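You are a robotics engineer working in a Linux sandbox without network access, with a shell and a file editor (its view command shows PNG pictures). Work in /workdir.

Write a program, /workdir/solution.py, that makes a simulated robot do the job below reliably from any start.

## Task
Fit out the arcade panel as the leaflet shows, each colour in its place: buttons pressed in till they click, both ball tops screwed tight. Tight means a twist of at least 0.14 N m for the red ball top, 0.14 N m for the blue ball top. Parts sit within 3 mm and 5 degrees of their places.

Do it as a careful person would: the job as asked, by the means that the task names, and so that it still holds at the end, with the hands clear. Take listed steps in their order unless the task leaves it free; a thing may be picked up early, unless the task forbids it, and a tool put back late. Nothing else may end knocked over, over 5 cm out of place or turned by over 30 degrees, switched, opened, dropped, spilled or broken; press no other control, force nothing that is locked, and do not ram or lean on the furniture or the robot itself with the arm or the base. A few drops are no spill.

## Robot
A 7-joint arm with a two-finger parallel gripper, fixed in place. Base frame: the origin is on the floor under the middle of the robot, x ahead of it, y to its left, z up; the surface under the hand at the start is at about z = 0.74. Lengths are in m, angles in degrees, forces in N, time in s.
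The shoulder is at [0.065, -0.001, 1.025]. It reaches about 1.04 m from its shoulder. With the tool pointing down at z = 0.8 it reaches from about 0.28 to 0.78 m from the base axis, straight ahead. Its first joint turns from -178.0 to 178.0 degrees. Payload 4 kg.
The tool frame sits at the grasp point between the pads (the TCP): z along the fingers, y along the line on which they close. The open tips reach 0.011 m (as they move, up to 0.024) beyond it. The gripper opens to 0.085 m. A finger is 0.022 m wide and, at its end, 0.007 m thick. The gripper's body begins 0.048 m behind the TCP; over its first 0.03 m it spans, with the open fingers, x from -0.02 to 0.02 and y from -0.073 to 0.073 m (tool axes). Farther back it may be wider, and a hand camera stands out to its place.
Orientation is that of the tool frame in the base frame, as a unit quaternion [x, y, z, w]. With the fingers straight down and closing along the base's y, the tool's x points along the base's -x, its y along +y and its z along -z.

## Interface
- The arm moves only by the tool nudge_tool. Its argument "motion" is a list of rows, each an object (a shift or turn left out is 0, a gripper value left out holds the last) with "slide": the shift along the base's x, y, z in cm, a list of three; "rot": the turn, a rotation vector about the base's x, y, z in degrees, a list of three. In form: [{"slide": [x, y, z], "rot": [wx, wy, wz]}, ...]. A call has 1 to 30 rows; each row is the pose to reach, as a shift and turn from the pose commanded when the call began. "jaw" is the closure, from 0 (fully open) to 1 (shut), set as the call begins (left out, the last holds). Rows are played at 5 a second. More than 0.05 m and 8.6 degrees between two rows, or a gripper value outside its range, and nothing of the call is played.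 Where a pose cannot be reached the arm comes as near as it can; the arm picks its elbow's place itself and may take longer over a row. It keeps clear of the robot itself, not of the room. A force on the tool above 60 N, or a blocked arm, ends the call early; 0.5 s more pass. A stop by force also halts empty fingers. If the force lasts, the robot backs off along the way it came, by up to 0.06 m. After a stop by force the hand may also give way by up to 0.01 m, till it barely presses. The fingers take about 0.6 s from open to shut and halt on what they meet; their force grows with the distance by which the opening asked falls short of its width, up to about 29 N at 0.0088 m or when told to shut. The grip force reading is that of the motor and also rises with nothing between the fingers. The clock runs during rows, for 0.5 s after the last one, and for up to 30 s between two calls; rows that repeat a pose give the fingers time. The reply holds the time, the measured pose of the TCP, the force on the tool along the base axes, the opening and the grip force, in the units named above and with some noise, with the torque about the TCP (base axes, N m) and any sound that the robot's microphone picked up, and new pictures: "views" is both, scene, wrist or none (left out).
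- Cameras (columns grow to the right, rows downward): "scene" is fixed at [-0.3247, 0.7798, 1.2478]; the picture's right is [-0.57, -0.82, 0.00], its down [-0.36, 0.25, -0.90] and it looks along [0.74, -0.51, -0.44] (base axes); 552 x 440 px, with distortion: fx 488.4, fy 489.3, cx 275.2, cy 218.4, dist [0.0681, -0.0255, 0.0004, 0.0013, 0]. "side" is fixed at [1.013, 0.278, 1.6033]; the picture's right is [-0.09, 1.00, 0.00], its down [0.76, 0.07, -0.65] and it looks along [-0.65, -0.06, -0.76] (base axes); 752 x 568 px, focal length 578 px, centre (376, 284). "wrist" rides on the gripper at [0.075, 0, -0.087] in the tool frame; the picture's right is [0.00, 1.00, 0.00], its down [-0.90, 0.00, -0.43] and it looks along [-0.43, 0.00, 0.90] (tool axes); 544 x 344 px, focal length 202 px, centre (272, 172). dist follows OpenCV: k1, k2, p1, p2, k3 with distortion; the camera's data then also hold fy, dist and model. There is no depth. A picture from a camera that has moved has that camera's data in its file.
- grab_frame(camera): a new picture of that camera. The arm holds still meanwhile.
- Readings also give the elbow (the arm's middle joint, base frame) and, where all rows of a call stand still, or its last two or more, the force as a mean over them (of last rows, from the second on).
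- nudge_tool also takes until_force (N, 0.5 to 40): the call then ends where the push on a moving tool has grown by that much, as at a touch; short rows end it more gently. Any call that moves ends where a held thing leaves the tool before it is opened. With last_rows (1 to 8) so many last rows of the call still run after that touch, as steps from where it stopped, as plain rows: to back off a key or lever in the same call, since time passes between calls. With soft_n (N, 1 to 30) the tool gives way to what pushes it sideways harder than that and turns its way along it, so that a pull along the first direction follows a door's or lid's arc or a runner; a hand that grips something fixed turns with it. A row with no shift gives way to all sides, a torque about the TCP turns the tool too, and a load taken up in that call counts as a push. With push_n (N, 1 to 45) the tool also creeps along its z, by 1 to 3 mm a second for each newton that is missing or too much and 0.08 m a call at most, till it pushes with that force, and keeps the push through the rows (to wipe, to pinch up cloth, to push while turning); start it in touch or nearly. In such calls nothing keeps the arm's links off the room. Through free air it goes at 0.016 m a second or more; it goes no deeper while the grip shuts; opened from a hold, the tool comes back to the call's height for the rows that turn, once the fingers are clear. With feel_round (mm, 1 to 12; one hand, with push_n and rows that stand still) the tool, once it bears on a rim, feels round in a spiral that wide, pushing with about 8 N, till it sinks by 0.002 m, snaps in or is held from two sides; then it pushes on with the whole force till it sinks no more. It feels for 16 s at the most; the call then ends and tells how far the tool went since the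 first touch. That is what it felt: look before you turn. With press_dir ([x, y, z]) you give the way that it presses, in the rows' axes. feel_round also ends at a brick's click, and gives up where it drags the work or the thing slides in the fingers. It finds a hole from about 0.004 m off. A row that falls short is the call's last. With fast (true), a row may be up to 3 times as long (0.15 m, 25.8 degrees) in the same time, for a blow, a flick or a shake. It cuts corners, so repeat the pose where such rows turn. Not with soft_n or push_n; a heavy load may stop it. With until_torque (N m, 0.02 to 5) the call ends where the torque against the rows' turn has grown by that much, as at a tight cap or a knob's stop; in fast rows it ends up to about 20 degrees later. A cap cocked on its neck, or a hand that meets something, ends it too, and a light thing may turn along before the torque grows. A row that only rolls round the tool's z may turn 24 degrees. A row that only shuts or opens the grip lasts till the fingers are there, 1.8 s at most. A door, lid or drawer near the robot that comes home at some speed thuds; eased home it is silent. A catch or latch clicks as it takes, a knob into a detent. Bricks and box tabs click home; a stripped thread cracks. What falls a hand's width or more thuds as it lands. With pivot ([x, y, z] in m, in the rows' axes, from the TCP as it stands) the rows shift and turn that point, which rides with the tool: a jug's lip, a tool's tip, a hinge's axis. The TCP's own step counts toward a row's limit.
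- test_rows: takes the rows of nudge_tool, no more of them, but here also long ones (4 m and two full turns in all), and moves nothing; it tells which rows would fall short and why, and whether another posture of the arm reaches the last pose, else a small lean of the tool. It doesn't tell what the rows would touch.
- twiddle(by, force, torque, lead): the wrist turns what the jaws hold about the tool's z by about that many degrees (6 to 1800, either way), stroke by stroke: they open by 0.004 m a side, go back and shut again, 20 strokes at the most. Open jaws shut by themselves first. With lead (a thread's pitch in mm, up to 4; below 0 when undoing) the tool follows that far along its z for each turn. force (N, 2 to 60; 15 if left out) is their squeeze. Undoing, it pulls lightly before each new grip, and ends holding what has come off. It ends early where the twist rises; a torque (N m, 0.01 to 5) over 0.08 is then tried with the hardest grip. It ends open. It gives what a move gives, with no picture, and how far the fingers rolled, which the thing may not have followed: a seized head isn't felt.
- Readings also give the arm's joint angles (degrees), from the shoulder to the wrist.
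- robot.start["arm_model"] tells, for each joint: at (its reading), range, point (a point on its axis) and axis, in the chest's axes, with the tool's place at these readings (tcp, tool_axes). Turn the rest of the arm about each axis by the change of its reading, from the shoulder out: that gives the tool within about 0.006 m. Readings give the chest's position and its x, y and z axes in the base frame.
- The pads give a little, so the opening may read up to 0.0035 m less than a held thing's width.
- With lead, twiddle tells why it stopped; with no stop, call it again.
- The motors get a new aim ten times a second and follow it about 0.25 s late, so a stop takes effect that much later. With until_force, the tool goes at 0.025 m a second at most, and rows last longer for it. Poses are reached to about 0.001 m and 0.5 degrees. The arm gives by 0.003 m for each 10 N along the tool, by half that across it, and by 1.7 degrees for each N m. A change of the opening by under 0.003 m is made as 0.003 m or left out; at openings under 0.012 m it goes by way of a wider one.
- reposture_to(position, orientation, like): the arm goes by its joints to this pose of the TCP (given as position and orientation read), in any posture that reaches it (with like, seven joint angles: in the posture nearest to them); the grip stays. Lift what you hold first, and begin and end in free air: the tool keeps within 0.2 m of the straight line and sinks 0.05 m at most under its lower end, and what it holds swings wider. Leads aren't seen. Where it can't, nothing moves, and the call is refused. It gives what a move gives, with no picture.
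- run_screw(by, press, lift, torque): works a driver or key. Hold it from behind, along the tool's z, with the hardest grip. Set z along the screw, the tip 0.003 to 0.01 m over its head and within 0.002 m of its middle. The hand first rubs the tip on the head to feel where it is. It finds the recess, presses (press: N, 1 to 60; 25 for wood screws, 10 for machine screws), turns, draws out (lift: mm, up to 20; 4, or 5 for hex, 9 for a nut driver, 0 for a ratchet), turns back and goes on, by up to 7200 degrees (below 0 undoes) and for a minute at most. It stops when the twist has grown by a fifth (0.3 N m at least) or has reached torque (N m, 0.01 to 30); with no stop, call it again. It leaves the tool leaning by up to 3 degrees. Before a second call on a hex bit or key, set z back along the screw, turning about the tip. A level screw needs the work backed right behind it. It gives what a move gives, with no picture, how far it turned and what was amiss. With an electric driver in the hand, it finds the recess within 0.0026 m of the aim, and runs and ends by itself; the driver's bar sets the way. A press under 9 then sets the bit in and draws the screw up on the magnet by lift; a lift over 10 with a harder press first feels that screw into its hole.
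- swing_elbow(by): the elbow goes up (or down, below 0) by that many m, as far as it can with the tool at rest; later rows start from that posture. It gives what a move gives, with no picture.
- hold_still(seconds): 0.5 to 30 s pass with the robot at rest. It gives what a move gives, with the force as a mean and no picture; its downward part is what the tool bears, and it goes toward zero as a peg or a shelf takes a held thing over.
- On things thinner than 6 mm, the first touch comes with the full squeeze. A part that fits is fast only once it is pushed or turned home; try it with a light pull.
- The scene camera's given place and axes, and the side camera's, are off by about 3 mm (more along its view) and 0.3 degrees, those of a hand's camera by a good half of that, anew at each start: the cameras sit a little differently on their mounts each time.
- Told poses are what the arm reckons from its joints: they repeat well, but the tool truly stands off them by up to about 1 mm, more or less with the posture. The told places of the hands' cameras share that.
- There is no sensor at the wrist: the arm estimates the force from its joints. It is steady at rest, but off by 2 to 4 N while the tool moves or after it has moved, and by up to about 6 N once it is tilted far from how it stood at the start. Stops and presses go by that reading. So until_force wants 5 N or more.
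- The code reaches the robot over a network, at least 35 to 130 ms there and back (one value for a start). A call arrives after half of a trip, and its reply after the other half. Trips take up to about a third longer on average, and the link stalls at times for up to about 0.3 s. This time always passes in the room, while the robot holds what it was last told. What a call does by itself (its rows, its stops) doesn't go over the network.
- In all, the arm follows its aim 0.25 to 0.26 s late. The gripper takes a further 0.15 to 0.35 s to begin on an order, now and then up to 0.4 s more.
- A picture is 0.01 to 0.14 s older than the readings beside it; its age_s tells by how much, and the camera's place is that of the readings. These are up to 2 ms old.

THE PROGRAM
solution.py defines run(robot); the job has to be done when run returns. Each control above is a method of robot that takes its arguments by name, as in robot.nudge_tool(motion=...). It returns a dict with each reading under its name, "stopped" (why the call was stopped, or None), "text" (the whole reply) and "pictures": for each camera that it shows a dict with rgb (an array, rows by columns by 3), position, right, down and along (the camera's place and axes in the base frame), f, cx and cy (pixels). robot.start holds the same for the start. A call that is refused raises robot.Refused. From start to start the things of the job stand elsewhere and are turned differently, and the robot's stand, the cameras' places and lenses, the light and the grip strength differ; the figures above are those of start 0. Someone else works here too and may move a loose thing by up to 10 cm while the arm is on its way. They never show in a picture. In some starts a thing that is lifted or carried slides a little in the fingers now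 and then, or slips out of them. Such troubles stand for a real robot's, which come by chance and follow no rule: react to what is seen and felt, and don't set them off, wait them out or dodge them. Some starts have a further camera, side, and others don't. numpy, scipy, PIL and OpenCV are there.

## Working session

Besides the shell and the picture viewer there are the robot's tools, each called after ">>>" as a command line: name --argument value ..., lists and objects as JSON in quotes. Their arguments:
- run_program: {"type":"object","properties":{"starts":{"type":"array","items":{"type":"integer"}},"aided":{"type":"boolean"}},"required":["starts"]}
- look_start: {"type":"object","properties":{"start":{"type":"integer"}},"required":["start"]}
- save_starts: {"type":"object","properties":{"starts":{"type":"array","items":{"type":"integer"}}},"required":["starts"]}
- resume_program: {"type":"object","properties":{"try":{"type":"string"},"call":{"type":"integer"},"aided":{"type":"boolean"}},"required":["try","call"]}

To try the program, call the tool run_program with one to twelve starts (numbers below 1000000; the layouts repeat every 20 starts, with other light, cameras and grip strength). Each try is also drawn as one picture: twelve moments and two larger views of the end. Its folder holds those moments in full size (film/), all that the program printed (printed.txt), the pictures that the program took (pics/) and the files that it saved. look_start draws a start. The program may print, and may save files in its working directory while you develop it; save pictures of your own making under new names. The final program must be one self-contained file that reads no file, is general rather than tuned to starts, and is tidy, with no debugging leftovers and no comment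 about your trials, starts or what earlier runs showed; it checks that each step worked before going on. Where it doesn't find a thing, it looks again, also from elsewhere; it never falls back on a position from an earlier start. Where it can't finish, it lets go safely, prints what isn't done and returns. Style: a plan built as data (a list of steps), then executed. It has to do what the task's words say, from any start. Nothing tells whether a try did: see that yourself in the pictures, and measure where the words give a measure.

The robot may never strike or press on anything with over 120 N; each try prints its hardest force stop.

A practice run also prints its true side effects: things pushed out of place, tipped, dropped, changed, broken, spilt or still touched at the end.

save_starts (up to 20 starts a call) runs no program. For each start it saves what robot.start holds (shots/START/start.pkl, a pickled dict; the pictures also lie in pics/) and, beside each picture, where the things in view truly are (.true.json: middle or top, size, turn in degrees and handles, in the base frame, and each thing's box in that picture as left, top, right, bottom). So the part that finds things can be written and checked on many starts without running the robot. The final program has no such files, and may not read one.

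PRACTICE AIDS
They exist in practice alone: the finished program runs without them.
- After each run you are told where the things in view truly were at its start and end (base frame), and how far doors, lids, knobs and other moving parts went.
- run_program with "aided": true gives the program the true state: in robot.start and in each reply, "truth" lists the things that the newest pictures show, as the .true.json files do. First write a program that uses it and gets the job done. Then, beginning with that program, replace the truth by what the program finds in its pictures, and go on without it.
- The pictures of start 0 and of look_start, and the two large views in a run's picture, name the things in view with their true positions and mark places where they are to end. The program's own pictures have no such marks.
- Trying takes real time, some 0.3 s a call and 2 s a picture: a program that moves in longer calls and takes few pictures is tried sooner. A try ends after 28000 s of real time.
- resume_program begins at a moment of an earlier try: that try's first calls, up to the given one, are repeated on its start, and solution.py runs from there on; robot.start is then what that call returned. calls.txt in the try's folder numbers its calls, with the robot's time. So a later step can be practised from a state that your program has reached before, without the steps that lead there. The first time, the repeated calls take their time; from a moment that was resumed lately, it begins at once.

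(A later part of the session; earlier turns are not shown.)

```bash
cd /workdir; cat src/d_hand.py; cat dev/rec.py
```

```text
# ---------------------------------------------------------------- the hand

class Setback(Exception):
    """A step went wrong and has to be begun again."""


class Impasse(Exception):
    """The job cannot go on."""


def pointing(yaw, tilt=0.0):
    """The tool pointing down with its camera looking towards yaw; tilt swings the fingers that way."""
    return Rotation.from_euler("ZY", [yaw, -tilt], degrees=True) * Rotation.from_quat([0, 1, 0, 0])


def easy_yaw(position):
    """The yaw at which the last joint is in the middle of its range."""
    return bearing(position) - 180


def overreach(position, rotation):
    """By how much a pose of the tool lies beyond the arm's reach."""
    return np.linalg.norm(position - HAND_LENGTH * rotation.apply(UP) - SHOULDER) - ARM_LENGTH


def within_reach(position):
    """The nearest place at that height to which the tool gets, pointing down."""
    outward = at_height(position - SHOULDER, 0.0)
    farthest = np.sqrt(ARM_LENGTH ** 2 - (position[2] + HAND_LENGTH - SHOULDER[2]) ** 2)
    return at_height(SHOULDER + unit(outward) * np.clip(np.linalg.norm(outward), 0.2, farthest), position[2])


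def hand_points(opening):
    """Points all over the hand and its camera, in the tool's axes."""
    fingers = [(body[:, None] * share + body * (1 - share)).reshape(-1, 3)
               for body in finger_bodies(opening) for share in (0.25, 0.5)]
    palm = box(np.linspace(-0.02, 0.02, 5), np.linspace(-0.073, 0.073, 15), (-0.048, -0.078))
    wrist = np.array([0.045 * heading(turn) - depth * UP for turn in range(0, 360, 15) for depth in (0.07, 0.11, 0.16, 0.22)])
    camera = box(np.linspace(0.04, 0.1, 7), np.linspace(-0.045, 0.045, 9), (-0.07, -0.11))
    return np.unique(np.round(np.concatenate(fingers + [palm, wrist, camera]), 4), axis=0)


class Hand:
    """Moves the tool and keeps track of the pose that was commanded."""

    def __init__(self, robot):
        self.robot = robot
        self.mount = np.zeros(6)
        self.sounds = []
        self.take_over(robot.start)
        self.asked_opening = self.opening

    @property
    def measured(self):
        return np.array(self.reading["position"], float), Rotation.from_quat(self.reading["orientation"])

    @property
    def height(self):
        return self.reading["position"][2]

    @property
    def opening(self):
        return self.reading["opening"]

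    @property
    def holding(self):
        return self.opening > self.asked_opening + 1.5 * MM

    @property
    def stride(self):
        """The length of a row in free air: short while something is held lightly."""
        return 0.012 if self.holding and self.opening < self.asked_opening + 6 * MM else 0.045

    @property
    def contorted(self):
        """Whether the elbow has swung so far out that the wrist lacks its usual range."""
        return abs(self.reading["joint angles"][2]) > 35

    @property
    def rotation(self):
        return pointing(self.yaw, self.tilt)

    def measured_yaw(self):
        """The yaw, counted on without a jump over the whole range of the last joint."""
        position, rotation = self.measured
        near = easy_yaw(position) + self.reading["joint angles"][6]
        return near + wrap(bearing(rotation.apply([0, 1, 0])) - 90 - near)

    def note(self, reading):
        self.reading = reading
        if reading.get("heard"):
            self.sounds.append(str(reading["heard"]))

    def take_over(self, reading):
        """Go on from the pose that a reading gives."""
        self.note(reading)
        self.position, rotation = self.measured
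        self.yaw = self.measured_yaw()
        fingers = rotation.apply(UP)
        self.tilt = float(np.degrees(np.arctan2(fingers @ heading(self.yaw), -fingers[2])))
        self.commanded = rotation

    def move(self, position=None, yaw=None, tilt=None, step=None, rest=0, opening=None, **options):
        """Go straight to a pose. Returns whether the tool got there without a stop."""
        start = np.array([*self.position, self.yaw, self.tilt])
        goal = np.array([*(self.position if position is None else position),
                         self.yaw if yaw is None else yaw, self.tilt if tilt is None else tilt])
        distance, turn = np.linalg.norm((goal - start)[:3]), abs(goal - start)[3:].sum()
        count = int(np.ceil(max(distance / (step or self.stride), turn / 8, 1)))
        poses = list(np.linspace(start, goal, count + 1)[1:]) + [goal] * rest
        if opening is not None:
            self.asked_opening = opening
            options["jaw"] = float(np.clip(1 - opening / FULL_OPENING, 0, 1))
        while poses:
            size = 21 if turn > 160 else 30
            if not self.play(poses[:size], options):
                return False
            poses = poses[size:]
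        return True

    def play(self, poses, options):
        rows = [{"slide": ((pose[:3] - self.position) * 100).tolist(),
                 "rot": (pointing(*pose[3:]) * self.commanded.inv()).as_rotvec(degrees=True).tolist()} for pose in poses]
        reading = self.robot.nudge_tool(motion=rows, **options)
        self.note(reading)
        reached, way = self.measured[0], unit(poses[-1][:3] - self.position)
        if reading["stopped"] and "as was asked" in reading["stopped"]:
            self.position = self.position + way * ((reached - self.position) @ way)
            return False
        if reading["stopped"] or any(key.startswith("out of reach") for key in reading):
            self.take_over(reading)
            return False
        self.position, (self.yaw, self.tilt) = poses[-1][:3], poses[-1][3:]
        self.commanded = self.rotation
        at_rest = len(poses) > 1 and np.array_equal(poses[-1], poses[-2])
        if at_rest and np.linalg.norm(reached - self.position) > 1.5 * MM:
            self.position = reached
        return True

    def go(self, *pose, **options):
        """A move through free air, which has to get there."""
        if not self.move(*pose, **options):
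            raise self.setback()

    def setback(self):
        return Setback(f"a move ended early ({(self.reading['stopped'] or 'out of reach').split(';')[0]})")

    def feel_to(self, z, force=6, step=5 * MM):
        """Go up or down to a height, or till something bears against the tool. Returns whether nothing did."""
        if self.move(at_height(self.position, z), step=step, until_force=force):
            return True
        if "as was asked" not in (self.reading["stopped"] or ""):
            raise self.setback()
        return False

    def feel_round(self):
        """Bear lightly on a rim and circle, till the held part sinks."""
        self.take_over(self.robot.nudge_tool(motion=[{}] * 10, push_n=6, feel_round=3))

    def roll(self, yaw):
        """Turn about the tool's own axis."""
        angles = np.linspace(0, self.yaw - yaw, int(abs(self.yaw - yaw) / 14) + 2)[1:]
        self.note(self.robot.nudge_tool(motion=[{"rot": self.commanded.apply(angle * UP).tolist()} for angle in angles]))
        if self.reading["stopped"]:
            self.take_over(self.reading)
        else:
            self.commanded = self.commanded * Rotation.from_rotvec(angles[-1] * UP, degrees=True)
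            self.yaw = yaw

    def set_opening(self, opening):
        self.move(opening=opening, rest=1)

    def reposture(self, position, yaw):
        """Go to a pose high over the table, with the elbow up and the wrist joints near their middles."""
        like = [bearing(position), 25.0, 0.0, 75.0, 0.0, 80.0, float(yaw - easy_yaw(position))]
        try:
            self.take_over(self.robot.reposture_to(position=position.tolist(), like=like,
                                                   orientation=pointing(yaw).as_quat().tolist()))
        except self.robot.Refused:
            self.move(at_height(self.position, max(position[2], self.position[2])))
        self.move(position, yaw, 0.0, rest=1)

    def view(self):
        picture = self.robot.grab_frame(camera="wrist")["pictures"]["wrist"]
        return wrist_view(picture, *self.measured, self.opening, self.mount)


# ---- development only
import pickle as _pickle, time as _time
np.set_printoptions(suppress=True, precision=1, linewidth=200)
_LOG = open('log.txt', 'w'); _SHOTS = []; _STATE = {'n': 0}
_O = np.array([0.338, 0.253, 0.757]); _M = np.array([[1, -1, 0], [1, 1, 0], [0, 0, 2 ** .5]]) / 2 ** .5
def _b(p): return _M @ (np.asarray(p) - _O) * 1000
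def _fmt(x):
    if isinstance(x, Part): return '<%s %s ax%s m%.2f %s>' % (x.colour + ' ' + x.kind, _b(x.foot) if x.foot[2] > .5 else x.foot * 1000, np.round(x.axis * 100).astype(int), x.match, "sure" if x.sure else "")
    if isinstance(x, View): return '#%d' % (len(_SHOTS) - 1)
    if isinstance(x, Bench): return 'panel %s %.2f mount %s\n  ' % (_b(x.panel.middle), x.panel.yaw, np.round(x.hand.mount, 2).tolist()) + '\n  '.join(map(_fmt, x.loose))
    if isinstance(x, (list, tuple)): return '[' + ', '.join(map(_fmt, x)) + ']'
    if isinstance(x, np.ndarray): return str(x * 1000)
    if isinstance(x, float): return '%.4f' % x
    return str(x)
def trace(tag, step=None, **kw):
    print('T', tag, step or '', *['%s=%s' % (k, _fmt(v)) for k, v in kw.items()], file=_LOG, flush=True)
    if _SHOTS and 'name' not in _SHOTS[-1]:
        _SHOTS[-1].update(name=tag, step=str(step), info={k: (v.kind, v.colour, v.foot, v.axis) for k, v in kw.items() if isinstance(v, Part)})
    if 'bench' in kw: _pickle.dump((kw['bench'].panel.middle, kw['bench'].panel.yaw, kw['bench'].hand.mount, kw['bench'].gains), open('cal.pkl', 'wb'))
_KNOWN = ['stopped', 'text', 'time', 'position', 'orientation', 'contact_force', 'wrist_torque', 'opening', 'grasp_force', 'joint angles', 'elbow', "joints allow a turn about the tool's z of", 'chest position', 'chest axes', 'truth', 'pictures', 'mean force']
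class _Rec:
    def __init__(s, robot): s.r = robot; s.start = s.last = robot.start; s.Refused = robot.Refused
    def __getattr__(s, name):
        def call(**kw):
            r = getattr(s.r, name)(**kw); _STATE['n'] += 1
            if name == 'grab_frame':
                _SHOTS.append(dict(pic=r['pictures'][kw['camera']], position=s.last['position'], orientation=s.last['orientation'], opening=s.last['opening'], truth=r.get('truth'), call=_STATE['n']))
                print('c%d picture #%d' % (_STATE['n'], len(_SHOTS) - 1), file=_LOG)
            elif 'position' in r:
                s.last = r
                print('c%d' % _STATE['n'], name[:5], 't%.1f' % r['time'], _b(r['position']), 'y%.0f' % (bearing(Rotation.from_quat(r['orientation']).apply([0, 1, 0])) - 90), 'o%.1f' % (r['opening'] * 1000), 'F', r['contact_force'], 'Tz', r['wrist_torque'][2], 'j3 %.0f' % r['joint angles'][2], {k: v for k, v in kw.items() if k not in ('motion', 'position', 'orientation', 'like')} or '', (r['stopped'] or '')[:110], {k: v for k, v in r.items() if k not in _KNOWN} or '', file=_LOG, flush=True)
            return r
        return call
_print = print
def print(*a, **k):
    _print(*a, **k)
    if 'file' not in k: _print('P', *a, file=_LOG, flush=True)
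_run = run
def run(robot):
    t = _time.time()
    try: _run(_Rec(robot))
    finally:
        for s in _SHOTS: s.setdefault('name', '')
        _pickle.dump(_SHOTS, open('shots.pkl', 'wb')); _print('wall %.0f cpu %.0f' % (_time.time() - t, _time.process_time()))
```

```bash
cd /workdir; cat src/e_bench.py
```

```text
# ---------------------------------------------------------------- the bench

class Bench:
    """What is known of the panel and the parts, and the looks that keep it up to date."""

    def __init__(self, robot):
        self.robot = robot
        self.hand = Hand(robot)
        self.panel = None
        self.gains = np.ones(3)
        self.loose = []
        self.dismissed = []
        self.done = []

    @property
    def home_yaw(self):
        """The yaw square to the panel with the camera on the side away from the robot."""
        easy = easy_yaw(self.panel.middle)
        return easy + wrap(2 * (self.panel.yaw - 90 - easy)) / 2

    @property
    def overview(self):
        """The TCP's place for a view of the whole panel."""
        return self.panel.middle + 0.05 * heading(self.home_yaw) + 0.24 * UP

    @property
    def travel_height(self):
        return max(part.highest() for part in self.fixtures() + self.solid()) + 55 * MM

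    def seated(self, step):
        """A step's part as it stands when it is home."""
        return Part(step.kind, step.colour, self.panel.world(step.place, SEATS[step.kind]), UP)

    def fixtures(self):
        """The shafts and the parts that are fitted."""
        shafts = [Part("shaft", "grey", self.panel.world(place), UP) for place in SHAFTS.values()]
        return shafts + [self.seated(step) for step in self.done]

    def solid(self):
        """The loose parts that are more than a doubtful patch."""
        return [part for part in self.loose if part.sure or part.match > 0.3]

    def level_under(self, point):
        return self.panel.top if self.panel.outside_by(point) < 0 else self.panel.board

    def masked(self, view):
        """A view without the fixtures, as far as they stand over the panel."""
        return view.without([body for part in self.fixtures() for body in part.bodies() if body[:, 2].max() > self.panel.top + MM])

    def look(self):
        return self.masked(self.hand.view())

    def travel(self, position, yaw, tilt=0.0, **options):
        """Go up clear of everything on the bench, then over to a pose."""
        hand = self.hand
        if hand.position[2] < self.travel_height - 2 * MM:
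            hand.go(at_height(hand.position, self.travel_height))
        if hand.contorted and abs(tilt) <= MOST_TILT:
            hand.move(self.overview, tilt=0.0)
            hand.reposture(self.overview, self.home_yaw)
            hand.go(at_height(position, self.overview[2]), yaw, tilt)
        hand.go(position, yaw, tilt, rest=1, **options)

    def lookout(self, point, height, yaw, slant=0.15):
        """The TCP's place, at a height, from which the camera sees a point at a slant."""
        return within_reach(at_height(point + (0.075 - slant * (height + 0.087 - point[2])) * heading(yaw), height))

    def look_at(self, point, height, yaw, **options):
        self.travel(self.lookout(point, height, yaw), yaw, **options)
        return self.look()

    # ---- the panel

    def find_panel(self):
        """Find the panel roughly in the pictures at hand, and make sure of it from above."""
        hand, level = self.hand, TABLE_HEIGHT + PANEL_OVER_TABLE
        pictures = self.robot.start["pictures"]
        fixed = [View(picture) for camera, picture in pictures.items() if camera != "wrist"]
        views = [hand.view()]
        for direction in (None, 0, 50, -50, 100, -100):
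            if direction is not None:
                hand.reposture(at_height(0.45 * heading(direction), level + 0.35), direction - 180)
                fixed, views = [], views + [hand.view()]
            self.panel = guess_panel(fixed + views, (0.1, 0.0), 0.8, [level])
            if not 0.25 < np.hypot(*self.panel.middle[:2]) < 0.8:
                continue
            hand.reposture(self.overview, self.home_yaw)
            views.append(hand.view())
            guess = guess_panel(views[-1:], self.panel.middle, 0.1, level + np.arange(-0.03, 0.031, 0.015))
            self.panel, _, share = fit_panel(views[-1:], guess, (10, 10, 15, 2))
            if share > 0.5:
                return views[-1]
        raise Impasse("the panel was not found")

    def touch_panel(self):
        """The height of the panel's top, felt with the shut fingertips."""
        hand, reach = self.hand, tip_reach(0.0)
        self.travel(at_height(self.panel.world(BARE_SPOTS[0]), self.travel_height), self.home_yaw, opening=0.0)
        hand.go(at_height(hand.position, self.panel.top + reach + 12 * MM))
        for _ in range(3):
            hand.feel_to(self.panel.top + reach - 12 * MM, force=5, step=1.5 * MM)
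            top = hand.height - reach
            hand.go(hand.position + 8 * MM * UP)
            if abs(top - self.panel.top) < 6 * MM:
                return top
        raise Setback("the panel's top was not felt where it was seen")

    def calibrate(self):
        """Find the panel and calibrate the wrist camera on it. Returns the views that were taken for that."""
        views = [self.find_panel()]
        self.gains = white_balance(views[0], self.panel)
        lift, home = (self.touch_panel() - self.panel.top) / MM, self.home_yaw
        side = np.sign(heading(self.panel.yaw) @ heading(home + 90))
        for u, v, height, turn in STOCK_LOOKS:
            self.travel(self.panel.world((side * u, v), height), home + turn, opening=0.05)
            views.append(self.look())
        views = [view.remounted(np.array([0, 0.43, -0.9, 0, 0, 0]) * lift) for view in views]
        panel, mount, share = fit_panel(views, self.panel.moved((0, 0, lift, 0)), (5, 5, 0, 1), (2, 2, 2, 0.3, 0.3, 0.3))
        if share < 0.45:
            raise Setback("the camera could not be calibrated on the panel")
        self.panel, self.hand.mount = panel, mount
        return [view.remounted(mount) for view in views]

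    def take_stock(self):
        """Find the panel and the parts around it."""
        for _ in range(3):
            try:
                views = self.calibrate()
            except Setback as setback:
                print(f"{setback}; looking again")
                self.hand.move(at_height(self.hand.position, self.panel.top + 0.24))
                continue
            for view in views:
                self.note_parts(view, views)
            return
        raise Impasse("the panel could not be measured")

    def follow_panel(self, view):
        """The panel's place as a view from nearby has it, and whether that view agrees with what is known."""
        panel, _, share = fit_panel([view], self.panel, (0.5, 0.5, 0, 0.03), reaches=(4, 2))
        trace("follow", None, shift=self.panel.local(panel.middle), share=share)
        return (panel if share > 0.4 else self.panel), share > 0.55

    def find_panel_again(self):
        """Look from high up whether the panel has been moved."""
        self.travel(self.overview, self.home_yaw)
        view = self.hand.view()
        guesses = [self.panel, guess_panel([view], self.panel.middle, 0.13, [self.panel.top])]
        panel, _, share = max((fit_panel([view], guess, (10, 10, 0, 2)) for guess in guesses), key=lambda fit: fit[2])
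        if share > 0.3 and np.abs(panel.corners() - self.panel.corners()).max() > 2 * MM:
            self.panel = panel

    # ---- the loose parts

    def beside_panel(self, view, part):
        """The view without the panel where that can hide the part."""
        return view.without([self.panel.corners()], grow=1) if part.waist[2] < self.panel.top else view

    def spots(self, view):
        """The spots that a view shows from steeply enough above."""
        return [spot for spot in find_spots(view, self.panel, self.gains) if unit(view.position - spot.waist)[2] > 0.6]

    def note_parts(self, view, views=(), sought=None):
        """Add the parts that a view shows and that aren't known yet; any spot of the sought colour counts."""
        for spot in self.spots(view):
            if any(known.colour == spot.colour and flat_distance(known.middle, spot.middle) < 0.02
                   for known in self.loose + self.dismissed):
                continue
            best, *others = best_fits([self.beside_panel(other, spot) for other in views or [view]], standing_guesses(spot))
            if views and best.match > 0.45 and np.linalg.norm(best.waist - spot.waist) < 0.025:
                self.loose.append(replace(best, sure=all(best.match > other.match + 0.08 for other in others)))
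            elif best.match > (0.4 if spot.colour in FAINT_COLOURS else 0.15) or spot.colour == sought:
                self.loose.append(replace(spot, match=best.match))

    def viewpoints(self, point):
        """Three poses with a clear and slanting view of a point, from as low down as there is room."""
        poses = []
        for yaw in easy_yaw(point) + np.arange(-135, 136, 45):
            for height, slant in ((self.level_under(point) + 0.075, 0.7), (self.travel_height, 0.6), (self.travel_height, 0.1)):
                position = self.lookout(point, height, yaw, slant)
                over_edge = point - slant * (self.panel.top - point[2]) * heading(yaw)
                hidden = slant > 0.1 and point[2] < self.panel.top and self.panel.outside_by(over_edge) < 0.015
                reachable = overreach(at_height(position, self.travel_height), pointing(yaw)) < MM
                if reachable and not hidden and self.room(position, yaw, 0.05) > 3 * MM:
                    poses.append((position, yaw))
                    break
        return [poses[index] for index in sorted({0, len(poses) // 2, len(poses) - 1}) if poses]

    def study(self, rough):
        """Look at a doubtful part from three sides, to learn what it is and how it lies, or that it is none."""
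        others = [part for part in self.loose if part is not rough]
        if not rough.sure:
            self.loose = others
            self.dismissed.append(rough)
        views, spots = [], [rough]
        for position, yaw in self.viewpoints(rough.middle):
            self.travel(at_height(position, self.travel_height), yaw, opening=0.05)
            self.hand.go(position, rest=1)
            views.append(self.look())
            near = sorted((spot for spot in self.spots(views[-1]) if spot.colour == rough.colour),
                          key=lambda spot: flat_distance(spot.waist, rough.middle))
            spots += [spot for spot in near[:1] if flat_distance(spot.waist, rough.middle) < 0.03]
        if not views:
            return
        guesses = guesses_for(spots[1:] if len(spots) > 2 else spots, self.level_under(rough.middle))
        fits = best_fits([self.beside_panel(view, rough) for view in views], guesses)
        part = max(fits, key=lambda fit: fit.match + 0.04 * fit.upright - 0.05 * (0.25 < abs(fit.axis[2]) < 1))
        trace("study", None, rough=rough, part=part, seen=len(spots) - 1)
        known = any(np.linalg.norm(part.middle - other.middle) < 0.01 for other in others if other.sure)
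        doubts = (part.colour in FAINT_COLOURS) + (len(spots) < 3)
        if part.match > 0.25 + 0.08 * doubts and not known:
            self.loose = others + [replace(part, sure=True)]

    def confirm(self, part, view):
        """Whether a view from above shows a part where it is thought to be, and in its colour."""
        foot, _, shares = fit_outline([self.beside_panel(view, part)], part.kind, part.foot, part.axis)
        colours = {spot.colour for spot in self.spots(view) if flat_distance(spot.waist, part.middle) < 0.01}
        trace("A", None, part=part, moved=foot - part.foot, share=shares[0], colours=colours)
        outlined = shares[0] > 0.3 and np.linalg.norm(foot - part.foot) < 5 * MM
        if outlined:
            part.foot = foot
        return part.colour in colours or (outlined and not colours) or shares[0] < 0

    def candidates(self, step):
        """The loose parts that are fit for a step, the nearest to its place first."""
        parts = [part for part in self.loose if part.sure and (part.kind, part.colour) == (step.kind, step.colour)]
        return sorted(parts, key=lambda part: flat_distance(part.waist, self.panel.world(step.place)))

    def search(self, step, near):
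        """Look over the bench, outwards from a place, till one more part for a step is found."""
        count, self.dismissed = len(self.candidates(step)), []

        def found_among(parts):
            for part in sorted(parts, key=lambda part: flat_distance(part.middle, near) - 0.5 * part.match):
                if part.colour == step.colour and len(self.candidates(step)) <= count:
                    with suppress(Setback):
                        self.study(part)
            return len(self.candidates(step)) > count

        if found_among([part for part in self.loose if not part.sure]):
            return
        for place in [near] + sorted(self.panel.world(SEARCH_LOOKS), key=lambda place: flat_distance(place, near)):
            with suppress(Setback):
                view = self.look_at(at_height(place, self.panel.top), self.panel.top + 0.2, easy_yaw(place), opening=0.05)
                self.note_parts(view, sought=step.colour)
            if found_among([part for part in self.loose if not part.sure]):
                return
        found_among([part for part in self.loose if part.kind != step.kind])

    # ---- room for the hand

    def room(self, position, yaw, opening, leave_out=None, tilt=0.0):
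        """The least gap between the hand in a pose and the panel, the parts and the leaflet behind the panel."""
        points = position + pointing(yaw, tilt).apply(hand_points(opening))
        top = self.panel.top - (10 * MM if self.panel.outside_by(position) < 0 else 0)
        gaps = [np.maximum(self.panel.outside_by(points), points[:, 2] - top).min(),
                (0.13 + 0.5 * (points[:, 2] - self.panel.board) - self.panel.local(points)[:, 1]).min()]
        for part in self.solid() + self.fixtures():
            if part is not leave_out and flat_distance(part.waist, position) < 0.3:
                for body in part.bodies():
                    middle = body.mean(0)
                    radius = np.linalg.norm(body[:, :2] - middle[:2], axis=1).max()
                    gaps.append(np.maximum(np.linalg.norm(points[:, :2] - middle[:2], axis=1) - radius,
                                           points[:, 2] - body[:, 2].max()).min())
        return min(gaps)

    def merit(self, position, yaw, opening, leave_out=None, tilt=0.0):
        """How good a pose of the hand is: first by its room, then by how little the wrist has to turn."""
        turn = abs(yaw - easy_yaw(position))
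        if turn > 168 or overreach(at_height(position, self.travel_height), pointing(yaw, tilt)) > 0:
            return -1.0
        return (min(self.room(position, yaw, opening, leave_out, tilt), 8 * MM) - 0.05 * MM * max(turn - 135, 0)
                - 0.004 * MM * (abs(yaw - self.hand.yaw) + 2 * abs(yaw - self.home_yaw)))

    def yaws(self):
        return self.home_yaw + np.arange(-180, 181, 15)
```

```bash
cd /workdir; cat src/f_job.py
```

```text
# ---------------------------------------------------------------- the steps

@dataclass
class Step:
    kind: str
    colour: str
    where: str

    @property
    def place(self):
        return {**HOLES, **SHAFTS}[self.where]

    def __str__(self):
        return f"{self.colour} {self.kind} at {self.where}"


def build_plan():
    """The leaflet's steps, in its order."""
    rows = (("player 1 back", ("red", "yellow", "green")), ("player 1 front", ("blue", "white", "purple")),
            ("player 2 back", ("green", "white", "red")), ("player 2 front", ("yellow", "purple", "blue")))
    plan = [Step("button", colour, f"{row} {column + 1}") for row, colours in rows for column, colour in enumerate(colours)]
    plan.append(Step("button", "orange", "start"))
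    plan += [Step(kind, "black", stick) for kind in ("sleeve", "disc") for stick in SHAFTS]
    plan += [Step("ball", "red", "player 1 stick"), Step("ball", "blue", "player 2 stick")]
    return plan


@dataclass
class Grasp:
    """A way to take a part: the hand's turn, its shift along the pads, the width that it meets, and a drawback."""
    yaw: float
    tilt: float
    shift: float
    width: float
    drawback: float

    def position(self, part):
        depth = GRIPS[part.kind].depth - (0 if part.upright else 3 * MM)
        return part.waist - pointing(self.yaw, self.tilt).apply([self.shift, 0, depth])

    def wide(self, part):
        """The opening to come with."""
        return self.width + GRIPS[part.kind].slack


def grasps(part, yaws):
    """The ways to take a part. One that has fallen over is best taken with its head towards the camera."""
    width = GRIPS[part.kind].width
    if part.axis[2] > 0.9:
        ways = [(yaw, tilt, width, drawback + 30 * abs(part.axis @ heading(yaw + 90)))
                for yaw in yaws for tilt, drawback in ((0, 0), (-15, 20))]
    elif part.axis[2] < -0.9:
        ways = [(yaw, tilt, width, drawback) for yaw in yaws for tilt, drawback in ((15, 0), (0, 1))]
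    else:
        ends = (180, 0) if part.kind == "sleeve" else (180,)
        ways = [(end, tilt, width, drawback) for end in ends for tilt, drawback in ((15, 0), (0, 1))] + [(0, 0, width, 5)]
        ways += [(side, 0, HEIGHTS[part.kind], 5) for side in (90, -90) if abs(part.axis[2]) < 0.3]
        ways = [(bearing(part.axis) + turn + lap, *rest) for turn, *rest in ways for lap in (-720, -360, 0, 360)]
    return [Grasp(yaw, tilt, shift * MM, width, (drawback + abs(shift) / 4) * MM)
            for yaw, tilt, width, drawback in ways for shift in (0, 5, -5)]


class Carrier:
    """Takes parts up and sets them down. held is the part in the fingers, in the tool's axes."""

    def __init__(self, bench):
        self.bench, self.hand = bench, bench.hand
        self.held = None
        self.missing_at = None
        self.vain_yaws = []

    @property
    def swing(self):
        """By how much the held part's head is swung from the palm towards the camera."""
        return (np.degrees(np.arctan2(self.held.axis[0], -self.held.axis[2])) + 135) % 360 - 135

    def held_part(self):
        position, rotation = self.hand.measured
        return replace(self.held, foot=position + rotation.apply(self.held.foot), axis=rotation.apply(self.held.axis))

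    def in_tool_axes(self, part):
        position, rotation = self.hand.measured
        return replace(part, foot=rotation.inv().apply(part.foot - position), axis=rotation.inv().apply(part.axis))

    def miss(self, place, why):
        """The Setback for a part that is to be looked for anew."""
        self.held, self.missing_at = None, place
        return Setback(why)

    def check_grip(self):
        if not self.hand.holding or abs(self.hand.opening - GRIPS[self.held.kind].width) > 3 * MM:
            raise Setback("the part has slipped")

    def check_there(self, part, view):
        if not self.bench.confirm(part, view):
            self.bench.loose.remove(part)
            raise self.miss(part.waist, "the part is no longer where it was")

    def choose_grasp(self, part):
        """The grasp with the most room; one that was tried in vain counts for less."""
        def worth(grasp):
            failures = sum(abs(wrap(2 * (grasp.yaw - yaw))) < 50 for yaw in self.vain_yaws)
            merit = self.bench.merit(grasp.position(part), grasp.yaw, grasp.wide(part), part, grasp.tilt)
            return merit - grasp.drawback - 1.5 * MM * failures

        return max(grasps(part, self.bench.yaws()), key=worth)

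    def locate(self, step):
        """Find a part for the step and look at it from above. Returns it with that view."""
        bench = self.bench
        if self.missing_at is not None or not bench.candidates(step):
            bench.search(step, self.hand.position if self.missing_at is None else self.missing_at)
            self.missing_at = None
        if not bench.candidates(step):
            raise Impasse(f"no {step.colour} {step.kind} is to be seen")
        part = bench.candidates(step)[0]
        grasp = self.choose_grasp(part)
        view = bench.look_at(part.waist, bench.travel_height, grasp.yaw, opening=grasp.wide(part))
        self.check_there(part, view)
        bench.note_parts(view)
        return part, view

    def reach_for(self, part, grasp):
        """Lower the open fingers round a part; to the surface, if it lies that low. Returns whether they met that."""
        bench, hand = self.bench, self.hand
        position, wide = grasp.position(part), grasp.wide(part)
        bench.travel(at_height(position, bench.travel_height), grasp.yaw, grasp.tilt, opening=wide)
        hand.go(position + 35 * MM * UP, rest=1)
        self.check_there(part, bench.look())
        low = position[2] - tip_reach(grasp.width) < bench.level_under(position)
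        if hand.feel_to(position[2] - (5 * MM if low else 0)):
            return False
        if hand.height - tip_reach(wide) > max(part.waist[2], bench.level_under(position)) + 1.5 * MM:
            bench.loose.remove(part)
            raise self.miss(part.waist, "the fingers met something on the way down")
        hand.go(at_height(hand.position, hand.height + tip_reach(grasp.width) - tip_reach(wide)))
        return True

    def see_between_fingers(self, part, from_above):
        """The part as it is seen from above and from the open hand, unless the panel hides it there."""
        views = [self.bench.beside_panel(view, part) for view in (from_above, self.bench.look())]
        foot, _, shares = fit_outline(views, part.kind, part.foot, part.axis, np.eye(3), (), (5, 3, 2, 2), part.upright)
        rivals = best_fits(views, [guess for guess in standing_guesses(part) if guess.kind != part.kind])
        trace("B", None, part=replace(part, foot=foot, match=shares[1]), rivals=rivals)
        if shares[1] < 0:
            return part
        if shares[1] < 0.2 or np.linalg.norm(foot - part.foot) > 7 * MM or (rivals and rivals[0].match > shares.mean() + 0.05):
            raise self.miss(part.waist, "the part is not between the fingers")
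        return replace(part, foot=foot)

    def fetch(self, step):
        """Take a part for the step and lift it clear."""
        bench, hand = self.bench, self.hand
        part, from_above = self.locate(step)
        grasp = self.choose_grasp(part)
        trace("grasp", step, grasp=grasp)
        self.vain_yaws.append(grasp.yaw)
        grounded = self.reach_for(part, grasp)
        bench.loose.remove(part)
        part = self.see_between_fingers(part, from_above)
        if part.kind == "sleeve" and part.axis @ heading(grasp.yaw) > 0.7:
            part = replace(part, foot=part.foot + part.axis * HEIGHTS["sleeve"], axis=-part.axis)
        position = at_height(grasp.position(part), hand.position[2]) if grounded else grasp.position(part)
        if np.linalg.norm(position - hand.position) > 1.5 * MM:
            hand.move(position, step=3 * MM, until_force=6)
        if grounded and part.kind == "disc":
            # Only the very tips get at a disc that lies flat, and a hard squeeze would flip it out of them.
            hand.move(hand.position - 3.5 * MM * UP)
            hand.set_opening(grasp.width - 4 * MM)
        else:
            hand.set_opening(0.0)
        if not hand.holding or abs(hand.opening - grasp.width) > 3 * MM:
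            hand.set_opening(grasp.wide(part))
            raise self.miss(part.waist, "the grip has the wrong width")
        self.held, self.vain_yaws = self.in_tool_axes(part), []
        if abs(self.held.axis[1]) < 0.7:
            self.held.foot[1], self.held.axis = 0.0, unit(self.held.axis * [1, 0, 1])
        hand.go(hand.position + 20 * MM * UP, step=7 * MM)

    def see_held(self, view):
        """Note how the part lies in the fingers.

        A picture is vague along its line of sight, so a small shift is taken to be a slide along the fingers.
        """
        position, rotation = self.hand.measured
        fit = self.in_tool_axes(fit_in_hand(view, self.held_part(), rotation))
        trace("C", None, view=view, held=self.held, fit=fit)
        if fit.match > 0.3:
            sight = unit(fit.waist - rotation.inv().apply(view.position - position))
            waist = fit.waist - sight * np.clip((fit.waist - self.held.waist)[0] / sight[0], -3 * MM, 3 * MM)
            axis = fit.axis if fit.axis @ self.held.axis < np.cos(np.radians(3)) else self.held.axis
            self.held = replace(self.held, foot=waist - axis * WAISTS[fit.kind], axis=axis)

    def set_down(self):
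        """Put the held part on a bare spot of the panel, as nearly upright as the hand can be tilted."""
        bench, hand, held = self.bench, self.hand, self.held
        if abs(held.axis[1]) > 0.7 or self.swing < -MOST_TILT - 10:
            tilt, turns = 0.0, (-60, -45, 45, 60)
        else:
            tilt = max(-self.swing, RIGHTING_TILT)
            turns = (-105, -90, -75, 75, 90, 105) if tilt < -MOST_TILT else range(-90, 91, 30)
        poses = []
        for spot in bench.panel.world(BARE_SPOTS):
            gap = min(flat_distance(spot, part.waist) for part in bench.solid() + bench.fixtures()) - 0.04
            for yaw in easy_yaw(spot) + np.array(turns):
                rotation = pointing(yaw, tilt)
                drop = replace(held, foot=rotation.apply(held.foot), axis=rotation.apply(held.axis)).lowest()
                position = at_height(spot - rotation.apply(held.waist), spot[2] - drop)
                poses.append((min(gap, bench.merit(position, yaw, 0.05, tilt=tilt)), position, yaw))
        _, position, yaw = max(poses, key=lambda pose: pose[0])
        trace("set down", None, held=held, tilt=tilt, yaw=yaw, merit=_)
        bench.travel(at_height(position, bench.travel_height + 0.02), yaw, tilt)
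        hand.go(position + 14 * MM * UP, rest=1)
        hand.feel_to(position[2] - 8 * MM, step=2 * MM)
        part = self.held_part()
        hand.set_opening(hand.opening + 12 * MM)
        self.held, self.missing_at = None, part.middle
        bench.loose.append(replace(part, sure=False))
        hand.go(hand.position + 30 * MM * UP, step=10 * MM)

    def empty_hand(self):
        """Set down what is held, or note where it was lost."""
        if self.held is not None:
            self.hand.move(rest=3)
            if not self.hand.holding:
                raise self.miss(self.hand.position, "the part has dropped")
            self.set_down()


class Fitter(Carrier):
    """Carries out steps.

    placed tells that the step's part is in its place, though perhaps not yet home; turned, how far a ball top is on.
    """

    def __init__(self, bench):
        super().__init__(bench)
        self.placed = False
        self.turned = 0.0

    def hover(self, step, height):
        """Hold the part upright over its place. Returns where the TCP is when the part's foot is at a height there."""
        bench, hand = self.bench, self.hand
        for first_look in (True, False):
            lowest = bench.panel.world(step.place, 0.03 if step.kind != "ball" else 0.06)
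            yaw = max(bench.yaws(), key=lambda yaw: bench.merit(lowest, yaw, GRIPS[step.kind].ajar))
            bench.travel(at_height(lowest - pointing(yaw).apply(self.held.foot), bench.travel_height), yaw)
            self.check_grip()
            view = hand.view()
            self.see_held(view)
            panel, agrees = bench.follow_panel(bench.masked(view).without(self.held_part().bodies()))
            if agrees or not first_look:
                break
            bench.find_panel_again()
        if abs(self.swing) > MOST_TILT:
            raise Setback("the part lies askew in the fingers")
        if abs(self.swing) > 1.5:
            hand.go(tilt=-self.swing)
        return panel.world(step.place, height) - hand.rotation.apply(self.held.foot)

    def tries(self, step, rim):
        """Bring the part just over a rim, again and again and a little aside. Yields where the TCP is as they meet."""
        hand = self.hand
        for number, (along, across) in enumerate(NUDGES):
            if number % 4 < 2:
                aim = self.hover(step, rim)
            position = aim + (along * heading(hand.yaw) + across * heading(hand.yaw + 90)) * MM
            hand.go(position + 9 * MM * UP, rest=1)
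            yield position
            hand.go(at_height(hand.position, position[2] + 9 * MM))
        raise Setback("the part does not go on")

    def over_tips(self):
        """How far the fingertips stand beyond the held part's foot."""
        return tip_reach(self.hand.opening) - self.held.foot[2] + 11 * MM * abs(np.sin(np.radians(self.hand.tilt)))

    def let_go(self, step):
        self.hand.set_opening(GRIPS[step.kind].ajar)
        self.held, self.placed = None, True

    def not_in_place(self, step, why):
        self.placed = False
        return self.miss(self.bench.panel.world(step.place), why)

    def insert_button(self, step):
        hand = self.hand
        for position in self.tries(step, 0.0):
            hand.feel_to(position[2] - np.clip(-self.over_tips() - 5 * MM, 5 * MM, 12 * MM), force=12, step=3 * MM)
            self.check_grip()
            trace("lowered", step, above=hand.height - position[2])
            if hand.height < position[2] - 3.5 * MM:
                return self.let_go(step)

    def press_button(self, step):
        """Press on the button with the shut fingertips till it clicks."""
        hand, button = self.hand, self.bench.seated(step)
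        home = button.highest() + tip_reach(0.0)
        hand.go(at_height(hand.position, home + 26 * MM))
        hand.go(at_height(button.foot, home + 24 * MM), tilt=0.0, opening=0.0, rest=3)
        hand.sounds.clear()
        if not hand.feel_to(home + 6 * MM, force=10) and not hand.sounds:
            raise self.not_in_place(step, "the button has not sunk into its hole")
        for force in (22, 32, 40):
            if not hand.sounds and hand.height > home - 4 * MM:
                hand.feel_to(home - 14 * MM, force=force, step=3 * MM)
                trace("pressed", step, above=hand.height - home, sounds=hand.sounds)
        if hand.height < home - 4 * MM or not (hand.sounds or hand.height < home + 1 * MM):
            raise self.not_in_place(step, "the button did not click")

    def thread_on(self, step):
        """Put a sleeve or a disc over its shaft and take it down to the panel."""
        hand = self.hand
        for position in self.tries(step, SHAFT_HEIGHT):
            depth = SHAFT_HEIGHT - max(self.over_tips(), 0) - 1.5 * MM
            well_on = position[2] - 0.7 * depth
            hand.feel_to(position[2] - depth, force=7, step=2 * MM)
            trace("lowered", step, above=hand.height - position[2])
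            for _ in range(2):
                if hand.height > well_on:
                    self.check_grip()
                    hand.feel_round()
                    trace("felt", step, above=hand.height - position[2])
            if hand.height < well_on:
                return self.let_go(step)

    def see_seated(self, step, too_high):
        """Rise, and see whether the part is down in its place rather than too_high above it."""
        hand, part = self.hand, self.bench.seated(step)
        hand.go(at_height(hand.position, part.highest() + 48 * MM), rest=1)
        view = hand.view()
        fits = [fit_outline([view], step.kind, part.foot + lift * UP, slides=[UP], reaches=(3, 2)) for lift in (0, too_high)]
        foot, _, shares = max(fits, key=lambda fit: fit[2][0])
        trace("D", step, view=view, off=foot - part.foot, down=fits[0][2][0], up=fits[1][2][0])
        return shares[0] > 0.12 and abs(foot[2] - part.foot[2]) < 4 * MM

    def check_threaded(self, step):
        hand = self.hand
        for turn in (0, 45, -45):
            if turn:
                self.bench.travel(at_height(hand.position, self.bench.travel_height), self.bench.home_yaw + turn)
            if self.see_seated(step, 29 * MM):
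                return
        raise self.not_in_place(step, "the part is not down on the panel")

    def start_thread(self, step):
        """Set the ball top on its shaft and turn it till it resists a light pull."""
        hand = self.hand
        if abs(self.held.waist[0]) > 2.5 * MM:
            raise Setback("the ball top is off the middle of the fingers")
        for position in self.tries(step, SHAFT_HEIGHT):
            yaw = hand.yaw
            hand.feel_to(position[2] - 8 * MM, force=5, step=3 * MM)
            self.check_grip()
            touch = hand.height
            trace("lowered", step, above=touch - position[2])
            hand.go(at_height(hand.position, touch - 1.5 * MM))
            hand.roll(easy_yaw(position) - 155)
            if not hand.feel_to(touch + 7 * MM, force=7, step=2 * MM):
                self.turned = yaw - hand.yaw
                return self.let_go(step)
            hand.roll(yaw)

    def tighten(self, step):
        """Screw the ball top down, stroke by stroke with a light grip, till it is tight."""
        hand, grip, ball = self.hand, GRIPS["ball"], self.bench.seated(step)
        easy = easy_yaw(ball.foot)
        for _ in range(14):
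            to_go = 360 * THREAD_TURNS - self.turned
            centre = ball.waist + (grip.depth + PITCH * max(to_go, 0) / 360) * UP
            hand.go(opening=grip.ajar)
            hand.go(centre, rest=1)
            if to_go <= -90 and self.is_tight():
                if self.see_seated(step, 8 * MM):
                    return
                raise Impasse(f"the {step} is tight, but not down on its shaft")
            stroke = float(np.clip(to_go + 90, 150, 310))
            hand.roll(easy + stroke / 2)
            hand.go(centre, opening=grip.width - 5 * MM, rest=2)
            if hand.opening < grip.width - 3.5 * MM:
                hand.set_opening(grip.ajar)
                raise self.not_in_place(step, "the ball top is not on its shaft")
            hand.roll(easy - stroke / 2)
            self.turned += easy + stroke / 2 - hand.yaw
        raise Impasse(f"the {step} does not get tight")

    def mean_twist(self):
        """The torque against turning clockwise, as the mean over a few short turns."""
        twists = []
        for _ in range(6):
            self.hand.roll(self.hand.yaw - 2.5)
            twists.append(self.hand.reading["wrist_torque"][2])
        return np.mean(twists)

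    def is_tight(self):
        """Turn the hand empty, and then with the hardest grip on the ball top: a tight one resists."""
        hand = self.hand
        hand.roll(self.bench.home_yaw + 30)
        idle = self.mean_twist()
        hand.set_opening(0.0)
        twist = self.mean_twist() - idle
        hand.set_opening(GRIPS["ball"].ajar)
        print(f"the ball top resists a twist of {twist:.2f} N m")
        return twist > TIGHT_TWIST

    def carry_out(self, step):
        place, finish = {"button": (self.insert_button, self.press_button), "sleeve": (self.thread_on, self.check_threaded),
                         "disc": (self.thread_on, self.check_threaded), "ball": (self.start_thread, self.tighten)}[step.kind]
        self.placed = False
        for _ in range(12):
            try:
                if not self.placed:
                    self.empty_hand()
                    self.fetch(step)
                    if abs(self.swing) > MOST_TILT or abs(self.held.axis[1]) > 0.7:
                        raise Setback("the part has to be stood up first")
                    place(step)
                finish(step)
                self.bench.done.append(step)
                return
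            except Setback as setback:
                print(f"{step}: {setback}")
                trace("setback", step, view=self.hand.view())
        raise Impasse(f"the {step} could not be fitted")

    def withdraw(self):
        """Put down what is held, and take the hand clear."""
        hand = self.hand
        try:
            self.empty_hand()
        except Setback:
            if self.held is not None:
                hand.move(at_height(hand.position, self.bench.panel.board), step=5 * MM, until_force=6)
        if hand.opening > 4 * MM:
            hand.set_opening(min(hand.opening + 10 * MM, FULL_OPENING))
        hand.move(at_height(hand.position, max(hand.height, TABLE_HEIGHT + 0.33)))


def run(robot):
    plan = build_plan()
    bench = Bench(robot)
    fitter = Fitter(bench)
    try:
        bench.take_stock()
        trace("stock", None, bench=bench)
        for step in plan:
            fitter.carry_out(step)
    except (Impasse, robot.Refused) as trouble:
        print(f"stopped: {trouble}")
        print("not done:", ", ".join(str(step) for step in plan if step not in bench.done))
    fitter.withdraw()
```

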